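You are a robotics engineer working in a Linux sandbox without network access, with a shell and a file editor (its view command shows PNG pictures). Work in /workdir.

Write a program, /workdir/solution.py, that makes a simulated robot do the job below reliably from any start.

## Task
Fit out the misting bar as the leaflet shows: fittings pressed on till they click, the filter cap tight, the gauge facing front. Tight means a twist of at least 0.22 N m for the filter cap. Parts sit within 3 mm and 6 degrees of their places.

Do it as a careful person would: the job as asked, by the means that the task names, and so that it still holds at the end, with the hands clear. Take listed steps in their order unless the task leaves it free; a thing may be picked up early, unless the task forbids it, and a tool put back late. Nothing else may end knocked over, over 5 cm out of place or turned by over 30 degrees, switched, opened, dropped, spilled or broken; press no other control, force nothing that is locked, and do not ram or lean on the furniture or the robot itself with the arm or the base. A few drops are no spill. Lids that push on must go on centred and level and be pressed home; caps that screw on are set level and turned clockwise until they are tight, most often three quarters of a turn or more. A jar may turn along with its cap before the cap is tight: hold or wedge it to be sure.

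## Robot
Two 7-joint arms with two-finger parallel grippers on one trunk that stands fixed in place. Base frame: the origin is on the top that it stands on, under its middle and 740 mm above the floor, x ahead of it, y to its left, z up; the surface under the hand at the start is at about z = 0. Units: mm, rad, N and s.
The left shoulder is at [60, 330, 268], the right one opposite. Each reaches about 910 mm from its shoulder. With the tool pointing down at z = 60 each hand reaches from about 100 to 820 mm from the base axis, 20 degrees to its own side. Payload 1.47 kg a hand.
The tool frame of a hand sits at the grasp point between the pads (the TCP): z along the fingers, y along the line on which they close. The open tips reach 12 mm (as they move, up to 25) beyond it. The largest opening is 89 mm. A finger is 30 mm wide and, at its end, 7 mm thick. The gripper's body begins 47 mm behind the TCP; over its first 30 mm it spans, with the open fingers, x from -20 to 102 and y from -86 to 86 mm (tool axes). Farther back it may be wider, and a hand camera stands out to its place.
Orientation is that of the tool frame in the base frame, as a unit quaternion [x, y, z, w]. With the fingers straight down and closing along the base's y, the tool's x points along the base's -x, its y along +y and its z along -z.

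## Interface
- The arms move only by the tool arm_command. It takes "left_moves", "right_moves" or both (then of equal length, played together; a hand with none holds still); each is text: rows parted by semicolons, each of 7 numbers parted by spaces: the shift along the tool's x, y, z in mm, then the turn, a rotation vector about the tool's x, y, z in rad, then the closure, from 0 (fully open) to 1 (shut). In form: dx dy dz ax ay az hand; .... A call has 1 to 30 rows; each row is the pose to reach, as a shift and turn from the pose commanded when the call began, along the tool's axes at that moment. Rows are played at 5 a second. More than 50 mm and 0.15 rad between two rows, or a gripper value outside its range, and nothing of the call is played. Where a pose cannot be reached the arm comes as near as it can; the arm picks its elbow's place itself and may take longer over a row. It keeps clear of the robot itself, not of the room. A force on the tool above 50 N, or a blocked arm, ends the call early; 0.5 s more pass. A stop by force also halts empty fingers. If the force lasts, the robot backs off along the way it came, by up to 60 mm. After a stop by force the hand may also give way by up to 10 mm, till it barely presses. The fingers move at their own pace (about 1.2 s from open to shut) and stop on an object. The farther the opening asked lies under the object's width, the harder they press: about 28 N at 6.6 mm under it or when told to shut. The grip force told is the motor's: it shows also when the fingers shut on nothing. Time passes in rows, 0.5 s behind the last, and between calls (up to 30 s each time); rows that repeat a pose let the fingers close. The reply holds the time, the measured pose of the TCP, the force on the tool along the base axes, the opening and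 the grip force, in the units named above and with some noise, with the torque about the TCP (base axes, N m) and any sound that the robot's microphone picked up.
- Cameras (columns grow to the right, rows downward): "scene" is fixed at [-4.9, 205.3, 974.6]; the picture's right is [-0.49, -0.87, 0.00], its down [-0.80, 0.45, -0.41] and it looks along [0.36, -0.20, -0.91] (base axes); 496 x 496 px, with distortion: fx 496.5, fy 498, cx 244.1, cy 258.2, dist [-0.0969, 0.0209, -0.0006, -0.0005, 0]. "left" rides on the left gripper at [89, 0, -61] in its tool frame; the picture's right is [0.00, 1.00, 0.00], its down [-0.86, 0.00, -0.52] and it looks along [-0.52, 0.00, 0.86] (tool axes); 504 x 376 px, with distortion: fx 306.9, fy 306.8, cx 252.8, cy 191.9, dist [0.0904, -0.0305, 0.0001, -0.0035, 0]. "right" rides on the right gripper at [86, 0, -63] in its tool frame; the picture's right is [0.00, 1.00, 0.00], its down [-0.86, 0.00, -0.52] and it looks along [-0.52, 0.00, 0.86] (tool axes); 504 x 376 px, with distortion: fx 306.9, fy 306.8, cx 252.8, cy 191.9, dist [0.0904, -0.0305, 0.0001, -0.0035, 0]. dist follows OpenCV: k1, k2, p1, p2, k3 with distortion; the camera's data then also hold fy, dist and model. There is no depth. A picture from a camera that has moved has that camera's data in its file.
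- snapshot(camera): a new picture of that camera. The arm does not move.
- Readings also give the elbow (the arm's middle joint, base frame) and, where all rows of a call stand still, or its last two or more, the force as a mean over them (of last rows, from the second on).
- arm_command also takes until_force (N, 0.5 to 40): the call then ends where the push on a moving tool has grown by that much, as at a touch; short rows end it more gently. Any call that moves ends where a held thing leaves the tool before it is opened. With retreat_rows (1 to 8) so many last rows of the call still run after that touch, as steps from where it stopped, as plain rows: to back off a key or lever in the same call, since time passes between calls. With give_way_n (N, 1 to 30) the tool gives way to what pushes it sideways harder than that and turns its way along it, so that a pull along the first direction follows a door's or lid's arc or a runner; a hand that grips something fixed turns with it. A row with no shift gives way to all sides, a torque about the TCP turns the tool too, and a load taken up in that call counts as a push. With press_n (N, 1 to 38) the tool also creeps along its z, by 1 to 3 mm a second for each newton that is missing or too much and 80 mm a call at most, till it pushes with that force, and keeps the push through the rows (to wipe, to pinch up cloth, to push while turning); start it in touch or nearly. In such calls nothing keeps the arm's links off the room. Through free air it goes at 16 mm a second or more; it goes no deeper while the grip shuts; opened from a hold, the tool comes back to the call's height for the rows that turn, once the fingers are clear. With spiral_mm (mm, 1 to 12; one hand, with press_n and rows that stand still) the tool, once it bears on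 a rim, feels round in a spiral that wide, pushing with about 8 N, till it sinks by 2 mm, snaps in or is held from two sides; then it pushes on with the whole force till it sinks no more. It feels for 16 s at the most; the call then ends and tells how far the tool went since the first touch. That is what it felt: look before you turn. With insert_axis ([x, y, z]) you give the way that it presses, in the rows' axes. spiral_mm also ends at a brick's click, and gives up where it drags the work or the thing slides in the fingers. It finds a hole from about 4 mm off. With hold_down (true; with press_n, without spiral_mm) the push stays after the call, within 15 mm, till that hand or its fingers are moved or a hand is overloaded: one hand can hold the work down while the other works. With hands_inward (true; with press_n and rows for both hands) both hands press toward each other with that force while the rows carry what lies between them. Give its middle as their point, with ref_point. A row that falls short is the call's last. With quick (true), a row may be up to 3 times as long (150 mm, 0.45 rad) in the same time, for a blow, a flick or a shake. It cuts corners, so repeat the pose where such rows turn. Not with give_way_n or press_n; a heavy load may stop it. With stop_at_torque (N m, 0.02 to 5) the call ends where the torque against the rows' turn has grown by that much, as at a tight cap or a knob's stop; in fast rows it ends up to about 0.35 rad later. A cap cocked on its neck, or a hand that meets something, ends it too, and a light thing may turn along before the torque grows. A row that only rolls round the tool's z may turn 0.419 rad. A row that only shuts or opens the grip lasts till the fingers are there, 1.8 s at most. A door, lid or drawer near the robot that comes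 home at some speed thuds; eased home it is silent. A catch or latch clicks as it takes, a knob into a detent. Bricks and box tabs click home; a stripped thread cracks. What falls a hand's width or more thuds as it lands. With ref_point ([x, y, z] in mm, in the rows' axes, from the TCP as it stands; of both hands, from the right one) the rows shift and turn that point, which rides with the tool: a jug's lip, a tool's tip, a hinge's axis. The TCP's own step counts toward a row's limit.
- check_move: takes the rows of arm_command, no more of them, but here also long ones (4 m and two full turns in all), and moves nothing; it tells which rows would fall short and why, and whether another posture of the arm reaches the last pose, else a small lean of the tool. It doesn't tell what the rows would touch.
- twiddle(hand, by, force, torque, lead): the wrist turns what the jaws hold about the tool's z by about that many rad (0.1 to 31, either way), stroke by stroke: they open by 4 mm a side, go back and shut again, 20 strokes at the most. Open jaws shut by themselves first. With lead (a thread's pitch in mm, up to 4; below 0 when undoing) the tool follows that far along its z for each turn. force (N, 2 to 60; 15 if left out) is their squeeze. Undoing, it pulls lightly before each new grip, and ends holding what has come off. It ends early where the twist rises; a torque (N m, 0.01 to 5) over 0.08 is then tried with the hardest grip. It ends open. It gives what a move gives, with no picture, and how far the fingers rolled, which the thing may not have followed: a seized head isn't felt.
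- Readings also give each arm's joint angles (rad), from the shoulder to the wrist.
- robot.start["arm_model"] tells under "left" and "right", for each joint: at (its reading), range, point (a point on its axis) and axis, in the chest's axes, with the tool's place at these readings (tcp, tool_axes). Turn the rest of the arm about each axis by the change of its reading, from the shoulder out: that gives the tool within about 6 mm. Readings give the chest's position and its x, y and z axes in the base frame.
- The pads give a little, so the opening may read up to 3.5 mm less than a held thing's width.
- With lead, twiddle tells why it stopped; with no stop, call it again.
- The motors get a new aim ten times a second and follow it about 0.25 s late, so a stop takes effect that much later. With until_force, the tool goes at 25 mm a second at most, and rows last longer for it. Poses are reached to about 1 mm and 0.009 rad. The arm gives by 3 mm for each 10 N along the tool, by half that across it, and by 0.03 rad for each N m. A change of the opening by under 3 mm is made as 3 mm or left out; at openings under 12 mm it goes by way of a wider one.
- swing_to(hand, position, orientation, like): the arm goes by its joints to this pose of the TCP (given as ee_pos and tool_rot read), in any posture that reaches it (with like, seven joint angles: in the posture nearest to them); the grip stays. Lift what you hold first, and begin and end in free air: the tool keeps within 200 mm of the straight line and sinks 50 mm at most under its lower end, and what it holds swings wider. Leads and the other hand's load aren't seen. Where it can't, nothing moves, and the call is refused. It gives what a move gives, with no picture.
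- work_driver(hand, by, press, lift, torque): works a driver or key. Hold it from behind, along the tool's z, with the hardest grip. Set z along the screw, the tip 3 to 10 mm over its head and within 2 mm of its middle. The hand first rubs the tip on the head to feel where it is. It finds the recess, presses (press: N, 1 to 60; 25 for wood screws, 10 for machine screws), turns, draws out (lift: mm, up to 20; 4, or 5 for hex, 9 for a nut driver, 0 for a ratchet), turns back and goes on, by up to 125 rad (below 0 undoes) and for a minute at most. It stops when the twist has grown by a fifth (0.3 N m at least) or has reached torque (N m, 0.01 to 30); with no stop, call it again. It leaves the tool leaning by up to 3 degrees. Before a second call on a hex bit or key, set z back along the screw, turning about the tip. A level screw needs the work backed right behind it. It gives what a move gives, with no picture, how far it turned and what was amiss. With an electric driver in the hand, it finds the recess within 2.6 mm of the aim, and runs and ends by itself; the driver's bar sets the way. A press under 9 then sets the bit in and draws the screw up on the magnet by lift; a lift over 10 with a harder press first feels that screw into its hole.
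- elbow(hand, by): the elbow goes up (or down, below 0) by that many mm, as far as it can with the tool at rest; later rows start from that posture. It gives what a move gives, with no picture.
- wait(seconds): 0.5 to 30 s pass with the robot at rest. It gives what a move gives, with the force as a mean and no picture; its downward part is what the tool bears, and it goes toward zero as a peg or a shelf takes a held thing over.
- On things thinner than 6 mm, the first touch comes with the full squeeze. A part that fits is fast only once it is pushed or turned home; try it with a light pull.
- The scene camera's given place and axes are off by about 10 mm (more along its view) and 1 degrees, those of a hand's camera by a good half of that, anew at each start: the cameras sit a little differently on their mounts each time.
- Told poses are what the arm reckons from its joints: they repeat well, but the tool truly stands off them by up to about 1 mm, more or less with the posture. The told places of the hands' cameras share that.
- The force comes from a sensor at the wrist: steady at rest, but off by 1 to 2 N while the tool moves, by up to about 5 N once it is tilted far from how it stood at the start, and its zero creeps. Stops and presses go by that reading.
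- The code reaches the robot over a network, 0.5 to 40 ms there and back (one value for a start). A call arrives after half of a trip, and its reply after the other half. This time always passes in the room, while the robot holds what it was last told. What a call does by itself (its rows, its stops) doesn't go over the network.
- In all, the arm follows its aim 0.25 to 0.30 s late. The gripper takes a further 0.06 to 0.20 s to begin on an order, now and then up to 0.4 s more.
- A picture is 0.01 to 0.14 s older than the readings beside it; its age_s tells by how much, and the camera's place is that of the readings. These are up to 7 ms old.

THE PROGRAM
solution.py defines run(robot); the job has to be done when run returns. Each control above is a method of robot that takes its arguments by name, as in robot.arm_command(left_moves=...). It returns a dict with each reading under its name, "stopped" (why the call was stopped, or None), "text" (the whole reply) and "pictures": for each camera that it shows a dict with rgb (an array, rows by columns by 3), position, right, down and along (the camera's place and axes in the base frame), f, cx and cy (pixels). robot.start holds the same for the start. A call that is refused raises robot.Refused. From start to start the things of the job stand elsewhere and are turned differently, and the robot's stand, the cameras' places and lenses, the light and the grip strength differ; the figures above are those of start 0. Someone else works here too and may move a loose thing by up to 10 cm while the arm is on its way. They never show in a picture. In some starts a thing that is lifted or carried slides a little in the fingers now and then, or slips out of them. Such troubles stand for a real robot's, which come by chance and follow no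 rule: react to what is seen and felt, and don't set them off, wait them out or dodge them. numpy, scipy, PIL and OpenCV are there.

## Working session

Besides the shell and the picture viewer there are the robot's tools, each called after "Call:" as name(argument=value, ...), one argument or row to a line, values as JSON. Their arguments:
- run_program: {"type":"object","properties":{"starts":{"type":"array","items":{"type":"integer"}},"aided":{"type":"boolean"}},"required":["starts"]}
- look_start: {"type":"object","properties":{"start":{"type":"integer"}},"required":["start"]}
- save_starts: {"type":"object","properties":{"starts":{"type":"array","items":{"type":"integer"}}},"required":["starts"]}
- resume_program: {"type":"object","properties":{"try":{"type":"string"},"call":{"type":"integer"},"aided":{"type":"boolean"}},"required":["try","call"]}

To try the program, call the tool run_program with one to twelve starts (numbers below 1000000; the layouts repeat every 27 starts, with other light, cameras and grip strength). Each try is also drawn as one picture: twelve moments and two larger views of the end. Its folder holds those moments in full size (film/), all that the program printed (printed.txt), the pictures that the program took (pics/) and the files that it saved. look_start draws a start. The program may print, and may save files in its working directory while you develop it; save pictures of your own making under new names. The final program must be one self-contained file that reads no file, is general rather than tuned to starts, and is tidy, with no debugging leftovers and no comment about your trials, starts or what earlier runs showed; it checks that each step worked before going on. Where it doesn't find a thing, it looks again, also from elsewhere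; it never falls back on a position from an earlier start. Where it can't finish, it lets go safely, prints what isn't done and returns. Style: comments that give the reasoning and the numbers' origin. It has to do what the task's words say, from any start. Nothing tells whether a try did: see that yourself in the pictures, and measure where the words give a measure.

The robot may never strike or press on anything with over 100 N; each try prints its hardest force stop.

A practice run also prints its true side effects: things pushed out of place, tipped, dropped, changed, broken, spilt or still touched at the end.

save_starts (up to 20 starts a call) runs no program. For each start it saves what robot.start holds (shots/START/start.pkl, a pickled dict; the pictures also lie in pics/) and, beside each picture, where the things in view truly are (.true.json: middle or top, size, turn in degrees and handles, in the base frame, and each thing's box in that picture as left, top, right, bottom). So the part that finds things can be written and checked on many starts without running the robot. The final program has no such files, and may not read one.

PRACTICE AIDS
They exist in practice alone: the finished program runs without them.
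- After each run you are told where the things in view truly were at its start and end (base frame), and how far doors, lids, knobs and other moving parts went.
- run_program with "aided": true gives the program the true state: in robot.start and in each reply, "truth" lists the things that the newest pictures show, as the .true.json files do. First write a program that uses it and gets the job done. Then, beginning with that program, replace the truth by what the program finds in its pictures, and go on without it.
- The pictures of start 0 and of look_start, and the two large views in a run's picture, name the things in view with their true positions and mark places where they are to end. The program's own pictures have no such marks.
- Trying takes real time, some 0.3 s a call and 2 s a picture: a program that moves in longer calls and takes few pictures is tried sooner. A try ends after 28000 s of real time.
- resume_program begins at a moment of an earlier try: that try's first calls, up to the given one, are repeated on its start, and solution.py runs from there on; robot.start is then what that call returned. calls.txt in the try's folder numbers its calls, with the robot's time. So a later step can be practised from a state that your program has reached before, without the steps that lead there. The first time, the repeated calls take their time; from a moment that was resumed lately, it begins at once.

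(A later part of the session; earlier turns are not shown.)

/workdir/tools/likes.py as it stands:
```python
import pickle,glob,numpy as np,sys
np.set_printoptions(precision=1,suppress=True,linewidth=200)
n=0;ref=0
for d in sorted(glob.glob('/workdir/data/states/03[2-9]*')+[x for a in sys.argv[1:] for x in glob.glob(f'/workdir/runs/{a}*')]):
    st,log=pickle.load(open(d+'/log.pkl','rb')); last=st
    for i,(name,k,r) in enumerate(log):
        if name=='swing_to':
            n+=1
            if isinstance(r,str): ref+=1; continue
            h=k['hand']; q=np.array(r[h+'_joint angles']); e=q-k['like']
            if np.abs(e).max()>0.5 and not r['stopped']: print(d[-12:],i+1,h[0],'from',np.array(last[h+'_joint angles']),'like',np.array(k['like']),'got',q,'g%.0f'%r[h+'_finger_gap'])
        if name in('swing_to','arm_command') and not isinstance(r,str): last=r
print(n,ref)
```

Call:
run_program(
  starts=[238,265,22,49,41,53],
  aided=true,
)

```text
start 238: the program ran to its end; ended at 1665 s after 879 calls; force stops 0; side effects: none; picture: runs/041_start238/film.png
truly, at the start (base frame, mm): misting bar stand middle [273.0, 276.0, 37.0], turned 179.0 degrees; filter screen middle [381.0, -193.0, 34.0], turned 21.0 degrees; red riser pipe middle [199.0, 374.0, 17.0], turned -36.0 degrees; red mist nozzle middle [336.0, 506.0, 18.0], turned 30.0 degrees; yellow riser pipe middle [390.0, 490.0, 61.0], turned -90.0 degrees; yellow mist nozzle middle [354.0, 372.0, 9.0], turned -62.0 degrees; green riser pipe middle [390.0, 550.0, 74.0], turned -90.0 degrees; green mist nozzle middle [134.0, 442.0, 9.0], turned -2.0 degrees; filter cap middle [292.0, -160.0, 22.0], turned 130.0 degrees; pressure gauge middle [374.0, -142.0, 47.0], turned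 -87.0 degrees; end stopper middle [230.0, -174.0, 20.0], turned 86.0 degrees; tap grip middle [323.0, 450.0, 17.0], turned -127.0 degrees; hose coupling middle [240.0, 535.0, 36.0], turned -90.0 degrees; ware board middle [310.0, 490.0, 13.0], turned -90.0 degrees; tea towel middle [283.0, -354.0, 18.0], its own corners [[276.0, -341.0, 1.0], [230.0, -446.0, 5.0], [239.0, -439.0, 14.0], [391.0, -278.0, 1.0]], 30% lying open; ware board middle [292.0, -101.0, 13.0], turned -87.0 degrees
truly, at the end (base frame, mm): misting bar stand middle [273.0, 276.0, 37.0], turned 179.0 degrees; red riser pipe middle [183.0, 242.0, 75.0], turned -57.0 degrees; red mist nozzle middle [183.0, 242.0, 119.0], turned -106.0 degrees; yellow riser pipe middle [253.0, 240.0, 88.0], turned -126.0 degrees; yellow mist nozzle middle [253.0, 240.0, 144.0], turned -114.0 degrees; green riser pipe middle [323.0, 238.0, 100.0], turned 169.0 degrees; green mist nozzle middle [323.0, 238.0, 169.0], turned -59.0 degrees; filter cap middle [249.0, 312.0, 76.0], turned 84.0 degrees; pressure gauge middle [174.0, 314.0, 73.0], turned 177.0 degrees; end stopper middle [393.0, 237.0, 56.0], turned 78.0 degrees; tap grip middle [329.0, 310.0, 55.0], turned -119.0 degrees; hose coupling middle [394.0, 309.0, 71.0], turned -147.0 degrees
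screen: no longer in place: cap
The misting bar is fitted out.

start 265: the program ran to its end; ended at 1664 s after 845 calls; force stops 0; side effects: none; picture: runs/041_start265/film.png
truly, at the start (base frame, mm): misting bar stand middle [273.0, 276.0, 37.0], turned 179.0 degrees; filter screen middle [381.0, -193.0, 34.0], turned 21.0 degrees; red riser pipe middle [199.0, 374.0, 17.0], turned -36.0 degrees; red mist nozzle middle [336.0, 506.0, 18.0], turned 30.0 degrees; yellow riser pipe middle [390.0, 490.0, 61.0], turned -90.0 degrees; yellow mist nozzle middle [354.0, 372.0, 9.0], turned -62.0 degrees; green riser pipe middle [390.0, 550.0, 74.0], turned -90.0 degrees; green mist nozzle middle [134.0, 442.0, 9.0], turned -2.0 degrees; filter cap middle [292.0, -160.0, 22.0], turned 130.0 degrees; pressure gauge middle [374.0, -142.0, 47.0], turned -87.0 degrees; end stopper middle [230.0, -174.0, 20.0], turned 86.0 degrees; tap grip middle [323.0, 450.0, 17.0], turned -127.0 degrees; hose coupling middle [240.0, 535.0, 36.0], turned -90.0 degrees; ware board middle [310.0, 490.0, 13.0], turned -90.0 degrees; leaflet middle [565.0, 152.0, 133.0], turned -91.0 degrees; tea towel middle [283.0, -354.0, 18.0], its own corners [[276.0, -341.0, 1.0], [230.0, -446.0, 5.0], [239.0, -439.0, 14.0], [391.0, -278.0, 1.0]], 30% lying open
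truly, at the end (base frame, mm): misting bar stand middle [273.0, 276.0, 37.0], turned 179.0 degrees; red riser pipe middle [182.0, 242.0, 75.0], turned -68.0 degrees; red mist nozzle middle [182.0, 242.0, 119.0], turned -103.0 degrees; yellow riser pipe middle [252.0, 240.0, 88.0], turned 57.0 degrees; yellow mist nozzle middle [252.0, 240.0, 144.0], turned -160.0 degrees; green riser pipe middle [322.0, 239.0, 100.0], turned 32.0 degrees; green mist nozzle middle [322.0, 239.0, 170.0], turned -145.0 degrees; filter cap middle [249.0, 312.0, 76.0], turned 130.0 degrees; pressure gauge middle [174.0, 314.0, 73.0], turned 178.0 degrees; end stopper middle [392.0, 237.0, 56.0], turned 83.0 degrees; tap grip middle [329.0, 311.0, 55.0], turned 60.0 degrees; hose coupling middle [394.0, 309.0, 71.0], turned 96.0 degrees
The misting bar is fitted out.

start 22: the program ran to its end; ended at 1733 s after 889 calls; force stops 1, the hardest at 50 N; side effects: none; picture: runs/041_start22/film.png
truly, at the start (base frame, mm): misting bar stand middle [273.0, 276.0, 37.0], turned 179.0 degrees; filter screen middle [381.0, -193.0, 34.0], turned 21.0 degrees; red riser pipe middle [199.0, 374.0, 17.0], turned -36.0 degrees; red mist nozzle middle [336.0, 506.0, 18.0], turned 30.0 degrees; yellow riser pipe middle [390.0, 490.0, 61.0], turned -90.0 degrees; yellow mist nozzle middle [354.0, 372.0, 9.0], turned -62.0 degrees; green riser pipe middle [390.0, 550.0, 74.0], turned -90.0 degrees; green mist nozzle middle [134.0, 442.0, 9.0], turned -2.0 degrees; pressure gauge middle [374.0, -142.0, 47.0], turned -87.0 degrees; tap grip middle [323.0, 450.0, 17.0], turned -127.0 degrees; hose coupling middle [240.0, 535.0, 36.0], turned -90.0 degrees; ware board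 middle [310.0, 490.0, 13.0], turned -90.0 degrees; leaflet middle [565.0, 152.0, 133.0], turned -91.0 degrees; tea towel middle [283.0, -354.0, 18.0], its own corners [[276.0, -341.0, 1.0], [230.0, -446.0, 5.0], [239.0, -439.0, 14.0], [391.0, -278.0, 1.0]], 30% lying open
truly, at the end (base frame, mm): misting bar stand middle [273.0, 276.0, 37.0], turned 179.0 degrees; red riser pipe middle [183.0, 242.0, 75.0], turned -58.0 degrees; red mist nozzle middle [183.0, 242.0, 120.0], turned -102.0 degrees; yellow riser pipe middle [253.0, 240.0, 88.0], turned -128.0 degrees; yellow mist nozzle middle [253.0, 240.0, 145.0], turned -114.0 degrees; green riser pipe middle [323.0, 239.0, 100.0], turned 29.0 degrees; green mist nozzle middle [323.0, 239.0, 169.0], turned -97.0 degrees; filter cap middle [249.0, 312.0, 76.0], turned -21.0 degrees; pressure gauge middle [174.0, 314.0, 73.0], turned 179.0 degrees; end stopper middle [393.0, 237.0, 56.0], turned -67.0 degrees; tap grip middle [329.0, 311.0, 55.0], turned 180.0 degrees; hose coupling middle [394.0, 309.0, 71.0], turned -148.0 degrees
green nozzle: the fingers did not close on the green nozzle as planned
stopper: no longer in place: cap
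screen: no longer in place: gauge
gauge: no longer in place: gauge
The misting bar is fitted out.

start 49: the program ran to its end; ended at 1701 s after 855 calls; force stops 0; side effects: none; picture: runs/041_start49/film.png
truly, at the start (base frame, mm): misting bar stand middle [273.0, 276.0, 37.0], turned 179.0 degrees; filter screen middle [381.0, -193.0, 34.0], turned 21.0 degrees; red riser pipe middle [199.0, 374.0, 17.0], turned -36.0 degrees; red mist nozzle middle [336.0, 506.0, 18.0], turned 30.0 degrees; yellow riser pipe middle [390.0, 490.0, 61.0], turned -90.0 degrees; yellow mist nozzle middle [354.0, 372.0, 9.0], turned -62.0 degrees; green riser pipe middle [390.0, 550.0, 74.0], turned -90.0 degrees; green mist nozzle middle [134.0, 442.0, 9.0], turned -2.0 degrees; filter cap middle [292.0, -160.0, 22.0], turned 130.0 degrees; pressure gauge middle [374.0, -142.0, 47.0], turned -87.0 degrees; end stopper middle [230.0, -174.0, 20.0], turned 86.0 degrees; tap grip middle [323.0, 450.0, 17.0], turned -127.0 degrees; hose coupling middle [240.0, 535.0, 36.0], turned -90.0 degrees; tea towel middle [283.0, -354.0, 18.0], its own corners [[276.0, -341.0, 1.0], [230.0, -446.0, 5.0], [239.0, -439.0, 14.0], [391.0, -278.0, 1.0]], 30% lying open; ware board middle [310.0, 490.0, 13.0], turned -90.0 degrees; ware board middle [292.0, -101.0, 13.0], turned -87.0 degrees
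truly, at the end (base frame, mm): misting bar stand middle [273.0, 275.0, 37.0], turned 179.0 degrees; red riser pipe middle [183.0, 241.0, 75.0], turned -62.0 degrees; red mist nozzle middle [183.0, 241.0, 119.0], turned -101.0 degrees; yellow riser pipe middle [253.0, 240.0, 88.0], turned 56.0 degrees; yellow mist nozzle middle [253.0, 240.0, 144.0], turned -151.0 degrees; green riser pipe middle [323.0, 238.0, 100.0], turned 26.0 degrees; green mist nozzle middle [323.0, 238.0, 169.0], turned -99.0 degrees; filter cap middle [249.0, 312.0, 76.0], turned 128.0 degrees; pressure gauge middle [174.0, 313.0, 73.0], turned 178.0 degrees; end stopper middle [393.0, 237.0, 56.0], turned 83.0 degrees; tap grip middle [329.0, 310.0, 55.0], turned -120.0 degrees; hose coupling middle [394.0, 309.0, 71.0], turned 103.0 degrees
green nozzle: the fingers did not close on the green nozzle as planned
The misting bar is fitted out.

start 41: the program ran to its end; ended at 1710 s after 859 calls; force stops 0; side effects: none; picture: runs/041_start41/film.png
truly, at the start (base frame, mm): misting bar stand middle [224.0, 24.0, 37.0], turned 15.0 degrees; filter screen middle [457.0, -348.0, 11.0], turned -93.0 degrees; red riser pipe middle [483.0, 265.0, 10.0], turned 152.0 degrees; red mist nozzle middle [469.0, 307.0, 9.0], turned 139.0 degrees; yellow riser pipe middle [390.0, 290.0, 61.0], turned -90.0 degrees; yellow mist nozzle middle [365.0, 163.0, 9.0], turned 4.0 degrees; green riser pipe middle [390.0, 350.0, 74.0], turned -90.0 degrees; green mist nozzle middle [348.0, 282.0, 18.0], turned 130.0 degrees; filter cap middle [305.0, -328.0, 22.0], turned -88.0 degrees; pressure gauge middle [385.0, -325.0, 47.0], turned -88.0 degrees; end stopper middle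 [253.0, -253.0, 20.0], turned 140.0 degrees; tap grip middle [207.0, 224.0, 17.0], turned 45.0 degrees; hose coupling middle [171.0, 311.0, 13.0], turned 166.0 degrees; leaflet middle [574.0, -21.0, 133.0], turned -92.0 degrees; ware board middle [310.0, 290.0, 13.0], turned -90.0 degrees
truly, at the end (base frame, mm): misting bar stand middle [224.0, 24.0, 37.0], turned 15.0 degrees; red riser pipe middle [302.0, 83.0, 75.0], turned -22.0 degrees; red mist nozzle middle [302.0, 83.0, 119.0], turned 86.0 degrees; yellow riser pipe middle [234.0, 64.0, 88.0], turned 43.0 degrees; yellow mist nozzle middle [234.0, 64.0, 144.0], turned 155.0 degrees; green riser pipe middle [166.0, 46.0, 100.0], turned -176.0 degrees; green mist nozzle middle [166.0, 46.0, 169.0], turned 54.0 degrees; filter cap middle [258.0, -4.0, 76.0], turned 99.0 degrees; pressure gauge middle [330.0, 16.0, 73.0], turned 15.0 degrees; end stopper middle [99.0, 27.0, 56.0], turned 56.0 degrees; tap grip middle [181.0, -25.0, 55.0], turned 15.0 degrees; hose coupling middle [118.0, -42.0, 71.0], turned 35.0 degrees
yellow nozzle: the yellow nozzle slipped out
The misting bar is fitted out.

start 53: the program ran to its end; ended at 1524 s after 761 calls; force stops 1, the hardest at 50 N; side effects: none; picture: runs/041_start53/film.png
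truly, at the start (base frame, mm): misting bar stand middle [232.0, -20.0, 37.0], turned 35.0 degrees; red riser pipe middle [260.0, 253.0, 19.0], turned 171.0 degrees; red mist nozzle middle [412.0, 152.0, 9.0], turned -49.0 degrees; yellow riser pipe middle [381.0, 294.0, 61.0], turned -89.0 degrees; yellow mist nozzle middle [337.0, 334.0, 18.0], turned 158.0 degrees; green riser pipe middle [380.0, 354.0, 74.0], turned -89.0 degrees; green mist nozzle middle [262.0, 324.0, 18.0], turned -127.0 degrees; filter cap middle [307.0, -326.0, 22.0], turned -87.0 degrees; pressure gauge middle [387.0, -321.0, 47.0], turned -87.0 degrees; end stopper middle [294.0, -240.0, 20.0], turned -13.0 degrees; tap grip middle [175.0, 310.0, 15.0], turned 57.0 degrees; hose coupling middle [215.0, 222.0, 21.0], turned 120.0 degrees; leaflet middle [571.0, -9.0, 133.0], turned -88.0 degrees; ware board middle [301.0, 293.0, 13.0], turned -89.0 degrees; ware board middle [304.0, -281.0, 13.0], turned -87.0 degrees
truly, at the end (base frame, mm): misting bar stand middle [231.0, -20.0, 37.0], turned 35.0 degrees; red riser pipe middle [284.0, 61.0, 75.0], turned 79.0 degrees; red mist nozzle middle [284.0, 61.0, 120.0], turned 58.0 degrees; yellow riser pipe middle [227.0, 21.0, 88.0], turned -175.0 degrees; yellow mist nozzle middle [227.0, 21.0, 145.0], turned 76.0 degrees; green riser pipe middle [170.0, -19.0, 100.0], turned 171.0 degrees; green mist nozzle middle [170.0, -20.0, 170.0], turned 75.0 degrees; filter cap middle [272.0, -35.0, 76.0], turned 113.0 degrees; pressure gauge middle [334.0, 8.0, 73.0], turned 35.0 degrees; end stopper middle [112.0, -60.0, 56.0], turned -26.0 degrees; tap grip middle [207.0, -81.0, 55.0], turned 93.0 degrees; hose coupling middle [154.0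, -119.0, 71.0], turned -23.0 degrees
The misting bar is fitted out.
```

```bash
cd /workdir && cp -r src src_ctx11 && mkdir -p data/states && for r in runs/041_*; do b=$(basename $r); ls $r | tr '\n' ' '; echo; done | head -3; ls data/states | tail -3; python3 tools/likes.py 041 | tail -20; grep -n "no longer in place" src/*.py
```

```text
calls.txt film film.png log.pkl pics printed.txt solution.py states.pkl trace.txt 
calls.txt film film.png log.pkl pics printed.txt solution.py states.pkl trace.txt 
calls.txt film film.png log.pkl pics printed.txt solution.py states.pkl trace.txt 
040_start298
040_start44
040_start47
s/033_start9 105 r from [ 2.2 -0.8  0.1  2.7 -0.5  1.7 -0.8] like [ 2.  -1.1 -0.1  1.6  0.1  1.7 -0.8] got [ 1.1 -0.9 -0.2  1.6  0.8  2.1 -1.4] g89
s/033_start9 164 l from [ 0.5  0.   0.4  2.   0.5  1.2 -2. ] like [ 1.2 -0.   0.   1.8  0.   1.4  0.6] got [ 0.6 -0.   0.5  1.8  0.   1.4  0.6] g0
s/033_start9 701 r from [-0.5  0.1 -0.   2.   0.4  1.8 -0.3] like [-1.6 -0.  -0.   1.9  0.2  2.  -0.3] got [-1.  -0.  -0.6  1.9  0.2  2.  -0.2] g0
/034_start23 97 r from [ 2.4 -0.9  0.   2.6 -0.6  1.6 -1.7] like [ 2.8 -1.2  0.4  1.9 -0.   1.3 -1.7] got [ 2.   0.7  3.   1.8 -1.4  2.4 -0.7] g89
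/034_start23 98 r from [ 2.   0.7  3.   1.8 -1.4  2.4 -0.7] like [ 1.4 -1.   0.4  1.8  0.1  1.4 -1.7] got [ 2.  -0.8  0.3  1.8 -0.4  1.5 -1.3] g89
/034_start23 704 l from [ 0.8  0.2 -0.2  1.5 -0.1  1.9  0.1] like [ 2.2 -1.  -0.   1.6 -0.   1.6 -2.5] got [-1.6 -0.7  0.3  1.4 -2.   2.9 -1.7] g0
/034_start38 411 r from [ 0.2 -0.2 -0.   1.4 -0.1  1.8 -0.6] like [ 1.3 -0.9  0.5  1.7 -0.2  1.7 -2.1] got [ 0.2  0.5  3.   1.5 -1.   2.4 -1.3] g0
/034_start41 116 r from [ 0.5 -0.7  0.   2.7  0.7  1.3  2. ] like [ 0.4 -1.1  0.2  2.   0.7  1.5  2.2] got [ 1.5 -1.   0.   2.  -0.2  1.2  2.9] g89
/034_start41 120 r from [ 2.6 -0.6  0.1  2.6 -0.7  1.6 -1.4] like [ 2.4 -1.   0.   2.  -0.1  1.6 -1.3] got [ 1.6 -0.5  0.2  1.5 -2.8 -1.7  1.4] g89
/034_start41 291 l from [ 0.8 -0.8  0.1  1.7 -0.1  1.9 -1.5] like [ 2.1 -1.1  0.3  1.6 -0.1  1.8 -1.3] got [ 0.3 -1.  -0.4  1.4  1.2  2.6 -2.4] g0
/034_start41 296 l from [ 2.4 -1.   0.   2.6 -0.6  1.8 -1.9] like [ 2.5 -1.3  0.2  1.3 -0.2  1.8 -2. ] got [ 1.7 -1.2 -0.5  1.3  0.6  2.  -2.6] g0
/034_start46 676 l from [ 0.3  0.1  0.2  2.2 -0.2  1.2 -0.5] like [-1.2 -0.   0.1  2.  -0.1  1.6 -0.5] got [-0.5 -0.  -0.6  2.  -0.1  1.6 -0.5] g0
/034_start48 83 r from [ 0.4  0.1  0.   2.2 -0.3  1.4  1.1] like [-1.1 -0.   0.   2.  -0.2  1.7  1.1] got [-0.4 -0.  -0.7  2.  -0.2  1.7  1.1] g89
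/034_start48 145 r from [-0.7 -0.4 -0.4  1.7  0.6  1.9  1.8] like [ 2.4 -1.1 -0.2  2.1 -0.6  1.8  0.1] got [ 0.6 -0.6  0.3  1.7 -2.8 -1.6  2.2] g89
/034_start53 103 r from [-0.2 -0.8  0.8  1.8 -0.2  1.7  1.8] like [ 2.8 -1.4  0.2  2.1 -0.3  1.8 -0.8] got [ 0.2 -1.1 -0.3  1.9  0.8  2.6 -2.7] g89
/034_start53 292 l from [-0.4 -0.7  0.   1.9 -0.   1.6 -1.1] like [ 1.6 -1.3 -0.1  2.2 -0.2  1.5 -1.6] got [ 0.7 -0.7 -0.   1.8 -2.8 -1.5  0.9] g0
/034_start53 405 r from [ 2.5 -0.7  0.   2.9 -0.7  1.4 -2. ] like [ 2.6 -1.3 -0.2  1.8 -0.1  1.6 -2. ] got [ 1.3 -0.9 -0.4  1.7  0.9  2.  -2.8] g0
/034_start53 662 r from [ 1.8 -0.8 -0.   2.6 -0.4  1.4 -1.2] like [ 2.1 -1.2  0.   2.  -0.2  1.8 -1.3] got [-0.3 -1.1 -0.1  1.9  0.8  2.5 -3. ] g0
/041_start53 714 r from [ 0.2 -0.7 -0.2  1.8 -0.4  2.1 -0.5] like [ 1.6 -0.7  0.1  2.  -0.8  1.3 -0.3] got [-0.2 -0.7  0.8  1.4 -2.8 -1.2  2. ] g0
9109 137
src/a_geometry.py:36:        super().__init__("no longer in place: " + ", ".join(thing.name for thing in things))
```

```bash
cd /workdir && cat src/h_job.py
```

```text
# --------------------------------------------------------------------------------------
# The job.
# --------------------------------------------------------------------------------------

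# Where a part goes, in the stand's frame: its foot when home; how far above that the foot first
# meets the mouth, is surely inside it, and is let go; the yaws that will do; and the push that
# may be used to get it there. That stays under the 15 N at which a chamfer shoves the stand aside,
# but a nozzle is tight from its mouth on, and takes up to half of its fit's 45 N before it holds.
ANY_YAW = circle(24)
Seat = namedtuple("Seat", "foot mouth inside loose yaws push", defaults=(ANY_YAW, 13))
SPIGOT_HOME, NOZZLE_DEPTH = 37.2, 9.2


def socket(x, y):
    return Seat((x, y, SPIGOT_HOME), RING_TOP - SPIGOT_HOME, 7.0, 2.0)


SEATS = {  # in the leaflet's order
    **{f"{colour} riser": socket(RINGS[colour], ROW) for colour in RISERS},
    **{f"{colour} nozzle": Seat((RINGS[colour], ROW, SPIGOT_HOME + tall - NOZZLE_DEPTH), NOZZLE_DEPTH, 6.0, 1.0, push=22) for colour, tall in RISERS.items()},
    "stopper": socket(RINGS["white"], ROW),
    "screen": Seat((HOUSING, -ROW, 35), 39, 34, 18),
    "cap": Seat((HOUSING, -ROW, 63), 22, 13, 7),  # it passes over the screen and bears 10 mm above home
    "coupling": Seat((INLET, -ROW, 44), 18, 13.5, 10),
    "tap": Seat((TAP_STEM, -ROW, 47), 10.5, 5.5, 2.0, circle(6)),
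    "gauge": socket(GAUGE_SOCKET, -ROW),
}
NEEDS = {**{f"{colour} nozzle": f"{colour} riser" for colour in RISERS}, "cap": "screen"}
AWKWARD = 7.0  # the cost of a plan with a level hand, or with several joints near their limits
SIGHTING_GAP = 20.0  # between a foot and its mouth, so that pictures from the side tell them apart
HARDEST_PUSH = 46.5  # push fits take up to 45 N, and the arm stops itself at 50
PITCH, STROKE = 3.0, -150 * DEG  # the cap's thread; clockwise from above
TIGHT = 0.36  # N m: well over the 0.22 asked for, and under the 0.6 at which the pads slip


# For turning the gauge: the pads on its two faces, 5 mm past the middle of the dial.
DIAL_HOLDS = [Hold(pose(DIAL[:3, 3]) @ turn(UP, flip) @ turn(Y, lean * DEG) @ pose(UP * (5 + tip_reach(20))) @ FINGERS_DOWN, 20, 32, 32, 0)
              for lean in (0, -20, 20, -35, 35) for flip in (0, np.pi)]


class Fitter(Bench):
    """Takes the parts to the stand and makes them fast."""

    def __init__(self, robot):
        super().__init__(robot)
        self.yaws = {name: seat.yaws for name, seat in SEATS.items()}

    def home(self, part, rise=0.0):
        return self.stand.pose @ pose(np.add(SEATS[part.name].foot, rise * UP))

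    def seat_goals(self, part):
        """The poses in which a part may be let go on the stand, and their costs. Where the
        fingers can't follow a spigot all the way in, it drops the rest by itself."""
        rise, yaw = grid([0, 4, 7.5] if part.spigot else [0], self.yaws[part.name])
        return raised(self.home(part, SEATS[part.name].loose) @ turn(UP, yaw), rise), 0.25 * rise

    def arrive(self, way):
        """Goes to a perch straight above a way's pose, high enough to pass over the stand."""
        hand, hand.aim = way.hand, way.frame @ way.hold.tool
        joints = hand.chain.perch(way.joints, OVER_STAND - HOVER - min(way.frame[2, 3], (way.frame @ way.hold.tool)[2, 3] - 25))
        if not (self.go(hand, joints) or self.go(hand, way.joints)):
            raise Setback(f"no free way for the {hand.side} hand")
        if hand.part is None:
            hand.grip(way.opening)

    def leave(self):
        self.hand.rise(OVER_STAND + 25 - min(self.hand.pose[2, 3], self.hand.foot_height + 25))

    # ---- Taking and carrying

    def take(self, part, way):
        hand, hold = way.hand, way.hold
        part.pose, hand.taken = way.frame, part
        self.arrive(way)
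        for height in (45, 30):
            self.check_surroundings(part.middle, part)
            tool = part.pose @ hold.tool
            if self.space(hand, part).round_hand(tool[None], way.opening)[0] < -1:
                raise Setback(f"no room to take the {part.name} after all")
            hand.lower(backed(tool, height))
        if hand.feel(tool, 4):
            if hand.pose[2, 3] > tool[2, 3] + 2.5:
                raise Setback(f"the fingers met something on their way to the {part.name}")
            hand.glide(raised(hand.pose, 0.7))
        hand.grip(0)
        # The pads give by up to 3.5 mm, and a nozzle's hexagon may lie flats or corners out.
        if not -4.5 < hand.gap - hold.width < 3:
            raise Setback(f"the fingers did not close on the {part.name} as planned")
        # The pads centre and square the part; only its place along them is as it lay.
        slack = step_of(inverse(hand.pose) @ tool) * [1, 0, 1, 0, 1, 0]
        hand.part, hand.hold, hand.grasp, hand.origin = part, hold, twist(slack) @ inverse(hold.tool), part.pose
        part.pose, part.mounted = None, None
        self.link.sounds.clear()
        hand.glide(backed(hand.pose, 30), 8)
        self.leave()

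    def bring_over(self, goals, level, focus=None):
        """Takes what is held over the best of the goals that `goals()` gives, and down till its
        origin is at a level. Returns that goal, the opening to let go with and a last picture."""
        hand, part = self.hand, self.hand.part
        for _ in range(3):
            # What was planned with 1 mm to spare still holds when the grasp is that much off.
            way, = best_ways(hand, self.space(hand), [hand.hold._replace(tool=inverse(hand.grasp))], *goals(), MARGIN - 2.5)
            if way is None:
                break
            chosen = np.abs(goals()[0] - way.frame).sum((1, 2)).argmin()
            self.arrive(way)
            try:
                self.check_surroundings(way.frame[:3, 3], focus)
                hand.lower(raised(goals()[0][chosen], level - way.frame[2, 3]) @ inverse(hand.grasp))
                view = self.check_surroundings(way.frame[:3, 3], focus)
                return goals()[0][chosen], way.opening, view
            except Moved as trouble:
                self.leave()
                self.catch_up(trouble.things)
                self.park(self.other(hand))
                self.hand = hand
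        raise Setback(f"the {part.name} can't be brought to its place as it is held")

    def sight_load(self, own_view):
        """Measures how the held part stands over its seat. The hand's own camera sees it too
        nearly from above for that, so the other hand looks from new sides till the foot's place
        is sure. Returns False if it can't be made out; it then keeps the grasp it was thought to have."""
        hand, part, others = self.hand, self.hand.part, self.things(self.stand)
        taken, grasp = [own_view], hand.grasp
        usable = list(filter(None, [own_view.of_load(part, self.stand, others)]))
        try:
            while len(taken) < 5 and (view := self.watch(taken)):
                taken.append(view)
                usable += filter(None, [view.of_load(part, self.stand, others)])
                if len(usable) >= 2:
                    found, score = locate_load(usable, part, hand.grasp)
                    grasp = found if score > MATCHED else hand.grasp
                    if len(usable) >= 3 and score > 0.35 and doubt(usable, part.shape, grasp) < 0.3:
                        break
        finally:
            self.park(self.other(hand))
        seen, hand.grasp = grasp is not hand.grasp, grasp
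        return seen

    def set_down(self, tool, hardest):
        """Lowers what is held by touch; returns how far the hand stays above the pose given.
        Stopped in a chamfer, it gives way to the side and pushes on, ever harder up to a limit."""
        hand = self.hand
        free = hand.force
        for force in (7, 7, *range(7, hardest, 3), *[hardest] * 3) if hand.feel(tool, 4, 2) and hardest else ():
            push, above = hand.force - free, hand.pose[2, 3] - tool[2, 3]
            if above < 1 or self.clicked():
                break
            hand.shift(0.25 * push * [1, 1, 0] - min(0.5 * (force - push[2]), 2.5) * UP)
        if length(hand.force - free) > 3:
            hand.relax()
        return hand.pose[2, 3] - tool[2, 3]

    def let_go(self, opening):
        hand = self.hand
        hand.grip(max(opening, hand.gap + 6))
        part, hand.part = hand.part, None
        if part is not None and part.mounted is None:
            part.pose = hand.pose @ hand.grasp
        hand.glide(raised(hand.pose, 20), 8)
        self.leave()
        if part is not None and self.space(hand).round_hand(hand.pose[None], 0)[0] > 0:
            hand.grip(0)
            if hand.gap > 8:  # it has toppled and wedged itself between the pads
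                hand.part, part.pose, part.mounted = part, None, None
                raise Setback(f"the {part.name} has not left the fingers")

    def lay_down(self, frames):
        """Puts what is held down in one of these poses, on the table or in a rack."""
        hand, part = self.hand, self.hand.part
        racked = part.spigot > 0 and frames[0, 2, 2] > 0.96 and Space(self.things()).ground(frames[0, :3, 3]) == RACK_TOP
        goal, opening, _ = self.bring_over(lambda: (frames, 0.0), frames[0, 2, 3] + 10 + part.spigot * racked)
        if self.set_down(raised(goal, 0 if racked else -25) @ inverse(hand.grasp), 13 * racked) > (8 if racked else 33):
            self.leave()
            raise Setback(f"the {part.name} can't be put down there")
        self.let_go(opening)
        self.find(part)

    def insert(self, part):
        """Lowers what is held into its seat as far as it goes without force, and lets go."""
        hand, seat = self.hand, SEATS[part.name]
        mouth = seat.foot[2] + seat.mouth
        for attempt in range(5):
            goal, opening, view = self.bring_over(lambda: self.seat_goals(part), mouth + SIGHTING_GAP, self.stand)
            seen = self.sight_load(view)
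            tool = goal @ inverse(hand.grasp)
            if not seen:  # another side is tried before it goes by touch alone
                hand.mishaps.append(hand.aim)
            # A part that has slid far in the fingers needs a new plan and a new look.
            as_planned = angle(tool[:3, 2], hand.pose[:3, 2]) < 8 * DEG and self.space(hand).round_hand(tool[None], hand.gap)[0] > MARGIN - 3
            if as_planned and (seen or attempt > 0):
                hand.lower(raised(tool, mouth + 5 - goal[2, 3]))
                short = self.set_down(tool, seat.push)
                if short < 1.5 or goal[2, 3] + short < seat.foot[2] + seat.inside or self.clicked():
                    part.mounted = inverse(self.stand.pose) @ raised(goal, short)
                    self.restack()
                    if part.name == "cap":
                        self.start_thread(part, opening)
                    return self.let_go(opening)
                hand.mishaps.append(hand.aim)
            self.leave()
        raise Setback(f"the {part.name} does not find its seat")

    def start_thread(self, cap, opening):
        """Up to a quarter turn under a light push, so that the cap has caught before it is let go."""
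        hand = self.hand
        free, = free_turns(hand, self.space(hand, cap), hand.pose[None], hand.joints[None], np.array([opening]), cap.middle, -90 * DEG)
        hand.shift(-2.5 * UP)
        hand.swivel(-free, cap.middle, stop_at_torque=0.25)

    def lay_out(self, part, limit, hemmed_in):
        """A plan to lay a part out anew, so that it can then be mounted for less than the limit:
        the way to take it and the poses to put it in. None if there is no such plan."""
        plans = []
        for rest in resting_poses(self, part):
            way = best_move(self, part, part.pose, rest @ part.twins)
            then = way and best_move(self, part, rest, *self.seat_goals(part))
            if then and max(way.cost, then.cost) < limit:
                plans.append((way.cost + then.cost, way, rest @ part.twins))
            if len(plans) == 4:
                break
        if not plans and hemmed_in:  # then it is just fetched out into the open as it lies
            for place in free_places(self, part, part.middle):
                frames = put_at(place + 6 * UP, part, turn(UP, circle(12)) @ part.pose)
                way = best_move(self, part, part.pose, (frames[:, None] @ part.twins).reshape(-1, 4, 4))
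                plans += [(way.cost, way, (frames[:, None] @ part.twins).reshape(-1, 4, 4))] if way else []
        return min(plans, key=lambda plan: plan[0])[1:] if plans else None

    def mount(self, part):
        """Brings a part to its seat. If it lies badly, it is first laid out anew, or else a
        neighbour that is in the way."""
        moved = []
        for _ in range(5):
            if part.name == "gauge":
                self.choose_yaws(part)
            way = best_move(self, part, part.pose, *self.seat_goals(part))
            if way is None or (way.cost > AWKWARD and part not in moved):
                near = [p for p in self.parts if p.pose is not None and p.mounted is None and length(p.middle - part.middle) < 110]
                near = [part] if way else sorted(set(near) - set(moved) | {part}, key=lambda p: length(p.middle - part.middle))
                plans = ((p, self.lay_out(p, way.cost - 1.5 if way else np.inf, not way and p not in moved)) for p in near)
                mover, plan = next(((p, plan) for p, plan in plans if plan), (None, None))
                if plan:
                    self.take(mover, plan[0])
                    self.lay_down(plan[1])
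                    moved.append(mover)
                    continue
            if way:
                self.take(part, way)
                return self.insert(part)
            break
        raise Setback(f"the {part.name} can't be got hold of")

    # ---- Making fast

    def come_over(self, part, way):
        """Goes over a mounted part and sights the stand from there; returns the tool's goal."""
        self.arrive(way)
        before = self.stand.pose
        self.check_surroundings(part.middle, self.stand)
        return self.stand.pose @ inverse(before) @ way.frame @ way.hold.tool

    def touch_top(self, part):
        """Sets shut fingertips on a mounted part, and so finds out how high it stands. Returns
        their pose on it when it is home, or None if it is not in its seat after all."""
        seat = SEATS[part.name]
        way = self.best_way_on(part, pressing_holds(part), self.home(part) @ turn(UP, ANY_YAW))
        hand = way.hand
        tool = self.come_over(part, way)
        hand.lower(raised(tool, min(seat.mouth, 22) + 8))
        self.free = hand.force
        touched, above = hand.feel(raised(tool, -7), 3, 2), hand.pose[2, 3] - tool[2, 3]
        touched &= above > -4.2  # the tap's bare stem ends 5.5 mm under its grip's top
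        part.mounted[2, 3] = seat.foot[2] + above
        self.restack()
        if touched and above < seat.inside + 3:
            return tool
        # It has gone, or it stands on the rim and is to be taken from there.
        part.whereabouts, part.pose, part.mounted = part.middle, part.pose if touched else None, None

    def in_seat(self, part):
        found = self.touch_top(part) is not None
        self.leave()
        return found

    def best_way_on(self, part, holds, frames):
        ways = [cheapest(best_ways(hand, self.space(hand, part), holds, frames, 0.4 * (hand is not self.hand))) for hand in self.hands]
        if not any(ways):
            raise Setback(f"no hand gets at the {part.name} on the stand")
        return cheapest(ways)

    def press(self, part):
        """Pushes a part home with the fingertips, in steps of about 5 N, till it clicks. The
        arm drifts sideways as it pushes, so each step also steers back onto the axis."""
        tool, hand = self.touch_top(part), self.hand
        if tool is None:
            raise Setback(f"the {part.name} is not in its seat")
        limit, lowest = (8, 1.2) if part.name == "screen" else (HARDEST_PUSH, -5)  # the screen only slides in
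        start, given, stopped = hand.pose[:3, 3], np.zeros(3), None
        for _ in range(30):
            push, height = hand.force - self.free, hand.pose[2, 3] - tool[2, 3]
            if self.clicked() or push[2] > limit or height < lowest:
                break
            step = (start - hand.pose[:3, 3] + 0.35 * push) * [1, 1, 0] - UP * min(3.5, (limit + 1.5 - push[2]) * 0.45)
            given += step
            if stopped := hand.shift(step):
                given[:] = 0  # a stop takes the push back by itself
                break
        # Without a click, it must have been at its height when home from the first, and stand firm there.
        firm = (stopped or push[2] > limit) and start[2] - tool[2, 3] < min(0.8, height + 1.2)
        done = height < 1.8 if part.name == "screen" else self.clicked() or firm
        hand.shift(10 * UP - given, 5)
        self.leave()
        if not done:
            raise Setback(f"the {part.name} did not click")

    def clicked(self):
        return any("snap" in sound or "click" in sound for sound in self.link.sounds)

    def ways_to_turn(self, part, holds, frames, by):
        """The ways to hold a part on the stand for a turn, each with how much of it it allows."""
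        options = []
        for hand in self.hands:
            space = self.space(hand, part)
            which, where, tools, opening, cost = clear_ways(space, holds, frames, 0.0)
            joints, strain = hand.chain.postures(tools, space, HOVER)
            cost += 0.3 * strain + 0.3 * (hand is not self.hand) + hand.distrust(tools)
            narrow = np.array([hold.narrow for hold in holds])[which]
            free = free_turns(hand, space, tools, joints, narrow, frames[0, :3, 3], by)
            options += [(Way(cost[k] + 3 * (abs(by) - free[k]), hand, holds[which[k]], frames[where[k]], joints[k], narrow[k]), free[k])
                        for k in np.flatnonzero(np.isfinite(cost) & (free > min(abs(by) - 0.01, 20 * DEG)))]
        return options

    def grip_to_turn(self, part, holds, by):
        """Takes hold of a mounted part in the way that allows most of a turn; returns that way
        and how far it allows."""
        options = self.ways_to_turn(part, holds, part.pose @ part.twins, by)
        if not options:
            if part.name == "gauge":  # it is still loose, and can be put in anew
                part.mounted = None
            raise Setback(f"no hand gets at the {part.name} to turn it")
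        way, free = min(options, key=lambda option: option[0].cost)
        tool = self.come_over(part, way)
        way.hand.lower(raised(tool, 25))
        way.hand.lower(tool, 4)
        way.hand.grip(0)
        if abs(way.hand.gap - way.hold.width) > 4:
            raise Setback(f"the fingers did not close on the {part.name}")
        return way, np.sign(by) * free

    def screw_on(self, cap):
        """Turns the cap down stroke by stroke till the twist rises, then degree by degree."""
        hold = Hold(pose(UP * (7 + tip_reach(48.4))) @ FINGERS_DOWN, 48.4, 57, 57, 0)
        _, stroke = self.grip_to_turn(cap, [hold], STROKE)
        hand = self.hand
        start, lowest = hand.pose, (self.home(cap, -1) @ hold.tool)[2, 3]
        slack, twist_now, turned = hand.torque, 0.0, 0.0
        hand.shift(-2.5 * UP)  # a light push lets the thread take
        while twist_now < TIGHT and turned < 5.5 * 2 * np.pi:
            sink = min(-stroke / (2 * np.pi) * PITCH, max(hand.pose[2, 3] - lowest, 0))
            if hand.roll(-stroke, sink, stop_at_torque=0.25):
                # A stop springs back a little, so the twist is read at rest.
                for _ in range(14):
                    hand.play([[0, 0, 0, 0, 0, 1 * DEG]] * 3)
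                    twist_now = max(twist_now, hand.torque - slack)
                    if twist_now > TIGHT:
                        break
            turned += angle(start[:3, 0], hand.pose[:3, 0])
            if twist_now > 0.27:  # tight enough, even if a weak grip slips before TIGHT
                break
            hand.grip(hold.narrow)
            hand.roll(-angle(start[:3, 0], hand.pose[:3, 0]), pace=0.4)
            hand.glide(pose((*start[:2, 3], hand.pose[2, 3]), start[:3, :3]))
            slack = hand.torque
            hand.grip(0)
        self.let_go(hold.narrow)
        if not self.in_seat(cap) or cap.mounted[2, 3] > SEATS["cap"].foot[2] + 2.5 or twist_now < 0.27:
            raise Setback(f"the cap is not tight and down: {twist_now:.2f} N m")

    def read_dial(self, gauge):
        """The gauge's pose by a close look, with the side that shows the needle as its face."""
        across = gauge.pose[:3, 1]
        views = self.look_with_either(carry(gauge.pose, DIAL[:3, 3]), 190, 2, dislike=lambda sights: 8 * np.maximum(0.6 - np.abs(sights @ across), 0))
        others = self.things(gauge)
        frames = [fit(views, gauge.shape, gauge.pose @ turn(UP, by * DEG), np.array([1, 1, 2, 0.01, 0.01, 0.3]), others) for by in (0, -25, 25)]
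        frame = max(frames, key=lambda frame: agreement(views, gauge.shape, frame, others)[0])
        votes = []
        for view in views:
            sign = 1 if (view.eye - frame[:3, 3]) @ frame[:3, 1] < 0 else -1
            face = frame @ turn(UP, np.pi * (sign < 0)) @ DIAL @ pose(10 * UP)
            if unit(view.eye - face[:3, 3]) @ face[:3, 2] > 0.33:
                # The needle is at least 19 % darker than the dial; the plain back varies by 2 %.
                votes.append(sign * (needle_contrast(view, face) - 0.07))
        if not votes or agreement(views, gauge.shape, frame, others)[0] < 0.24:
            raise Setback("the gauge's dial can't be made out")
        return frame @ turn(UP, np.pi * (sum(votes) < 0))

    def choose_yaws(self, gauge):
        """The gauge is turned to the front once it is in its socket. Close to a column that can
        be done only from some yaws, and then its face has to be known before it is taken."""
        def turnable(yaw):
            return self.ways_to_turn(gauge, DIAL_HOLDS, self.home(gauge, 2) @ turn(UP, [yaw]), -yaw)

        yaws = [yaw for sense in (1, -1) for yaw in takewhile(turnable, sense * ANY_YAW[1:13])]
        if len(yaws) < 24:
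            self.yaws["gauge"], gauge.pose = yaws or [0], self.read_dial(gauge)

    def note_yaw(self, gauge, yaw):
        gauge.mounted = pose(gauge.mounted[:3, 3]) @ turn(UP, yaw)
        self.restack()

    def face_front(self, gauge):
        """Turns the gauge, still loose in its socket. Pictures give its yaw only to 8 degrees,
        but flat pads on its two faces square it exactly. So the hand's yaw is taken for the
        gauge's, and the last look only shows that the face is in front and not the back."""
        squared = False
        for _ in range(6):
            yaw = heading((inverse(self.stand.pose) @ self.read_dial(gauge))[:3, 0])
            self.note_yaw(gauge, yaw)
            if squared and abs(yaw) < 20 * DEG:
                return
            way, free = self.grip_to_turn(gauge, DIAL_HOLDS, -yaw)
            hand = way.hand

            def held_yaw(near):
                held = inverse(self.stand.pose) @ hand.pose @ inverse(way.hold.tool)
                return near + (heading(held[:3, 0]) - near + np.pi / 2) % np.pi - np.pi / 2

            yaw = held_yaw(yaw)
            by = np.clip(-yaw, -abs(free) - 2 * DEG, abs(free) + 2 * DEG)
            hand.swivel(by, gauge.middle, stop_at_torque=0.2)
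            yaw = held_yaw(yaw + by)
            squared = abs(yaw) < 1.5 * DEG
            self.note_yaw(gauge, yaw)
            self.let_go(way.opening)
        raise Setback("the gauge does not turn to the front")

    # ---- Setbacks

    def ways_back(self):
        """Where what is held may be put: upright where it stood, or else on a free place with the
        hand leaning as when it took it, which is sure to keep the fingers off the table."""
        hand, part = self.hand, self.hand.part
        if hand.origin[2, 2] > 0.96 and hand.origin[2, 3] < RACK_TOP:
            yield hand.origin @ part.twins
        for place in free_places(self, part, hand.origin[:3, 3]):
            yield put_at(place + 10 * UP, part, turn(UP, ANY_YAW) @ hand.origin @ hand.hold.tool @ hand.grasp)

    def free_hand(self):
        """Gets the hand empty and clear."""
        hand = self.hand
        if hand.part is None and hand.opening == 0 and hand.gap > 3:
            hand.grip(hand.gap + 8)
        hand.shift(10 * UP)
        self.leave()
        for frames in self.ways_back() if hand.part else ():
            try:
                return self.lay_down(frames)
            except Setback:
                if hand.part is None:
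                    return
        if hand.part:
            place = next(free_places(self, hand.part, hand.pose[:3, 3]), hand.origin[:3, 3])
            hand.play(hand.rows_to(pose((place - carry(hand.pose @ hand.grasp, hand.part.shape.middle)) * [1, 1, 0]) @ hand.pose, 30))
            hand.feel(raised(hand.pose, -hand.foot_height - 10), 3, 12)
            self.let_go(hand.hold.narrow)

    def recover(self, part, trouble):
        """Frees the hand and finds out where the things now are that were being handled."""
        hand, moved = self.hand, getattr(trouble, "things", [])
        hand.mishaps += [] if moved else [hand.aim]
        self.free_hand()
        self.catch_up(moved)
        if hand.taken in self.parts and hand.taken is not part and hand.taken.mounted is None:
            self.catch_up([hand.taken])
        hand.taken, seat = None, SEATS[part.name]
        place = part.whereabouts if part.pose is None else part.middle
        from_seat = np.inf if place is None else length((place - self.home(part)[:3, 3])[:2])
        if isinstance(trouble, (Slipped, Lost)) and part.pose is None and from_seat < 50:  # it may have dropped into its seat
            part.mounted = pose(np.add(seat.foot, seat.loose * UP))
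            self.restack()
        if part.mounted is not None:
            self.in_seat(part)
        elif part.pose is not None and part not in moved and from_seat > 3:
            self.find(part)

    def make_fast(self, part):
        """Takes a part from whatever state it is in to its finished one, as a piece of the stand."""
        if part.pose is None:
            self.find(part)
        if part.mounted is None:
            self.mount(part)
        if part.name == "gauge":
            self.face_front(part)
        if part.name == "cap":
            self.screw_on(part)
        else:
            self.press(part)
        part.mounted[2, 3] = SEATS[part.name].foot[2]
        self.stand.reshape(self.stand.shape.joined(part.shape, part.mounted))
        self.parts.remove(part)

    def fit_out(self, part):
        """Does a part's step, taking it up again after each setback; returns whether it is done."""
        self.link.sounds.clear()
        self.steady.clear()
        for hand in self.hands:
            hand.mishaps.clear()
        trouble, searches = None, 0
        for _ in range(10):
            try:
                if trouble:
                    self.recover(part, trouble)
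                self.make_fast(part)
                return True
            except (Setback, self.robot.Refused) as setback:
                trouble = setback
                print(f"{part.name}: {trouble}")
                searches += isinstance(trouble, Lost)
                if searches == 3:
                    break
        self.free_hand()
        return False

    def work(self, undone):
        """Does the job, and strikes each part off the list once it is fast."""
        for part in self.parts:
            part.holds = holds_on(part)
        self.survey()
        parts = {part.name: part for part in self.parts}
        for name in SEATS:
            if NEEDS.get(name) not in undone and self.fit_out(parts[name]):
                undone.remove(name)
        for hand in self.hands:
            self.park(hand)


def run(robot):
    undone = list(SEATS)
    try:
        Fitter(robot).work(undone)
    except (Setback, robot.Refused) as trouble:
        print(f"Stopped: {trouble}")
    print("Not done: " + ", ".join(undone) if undone else "The misting bar is fitted out.")
```

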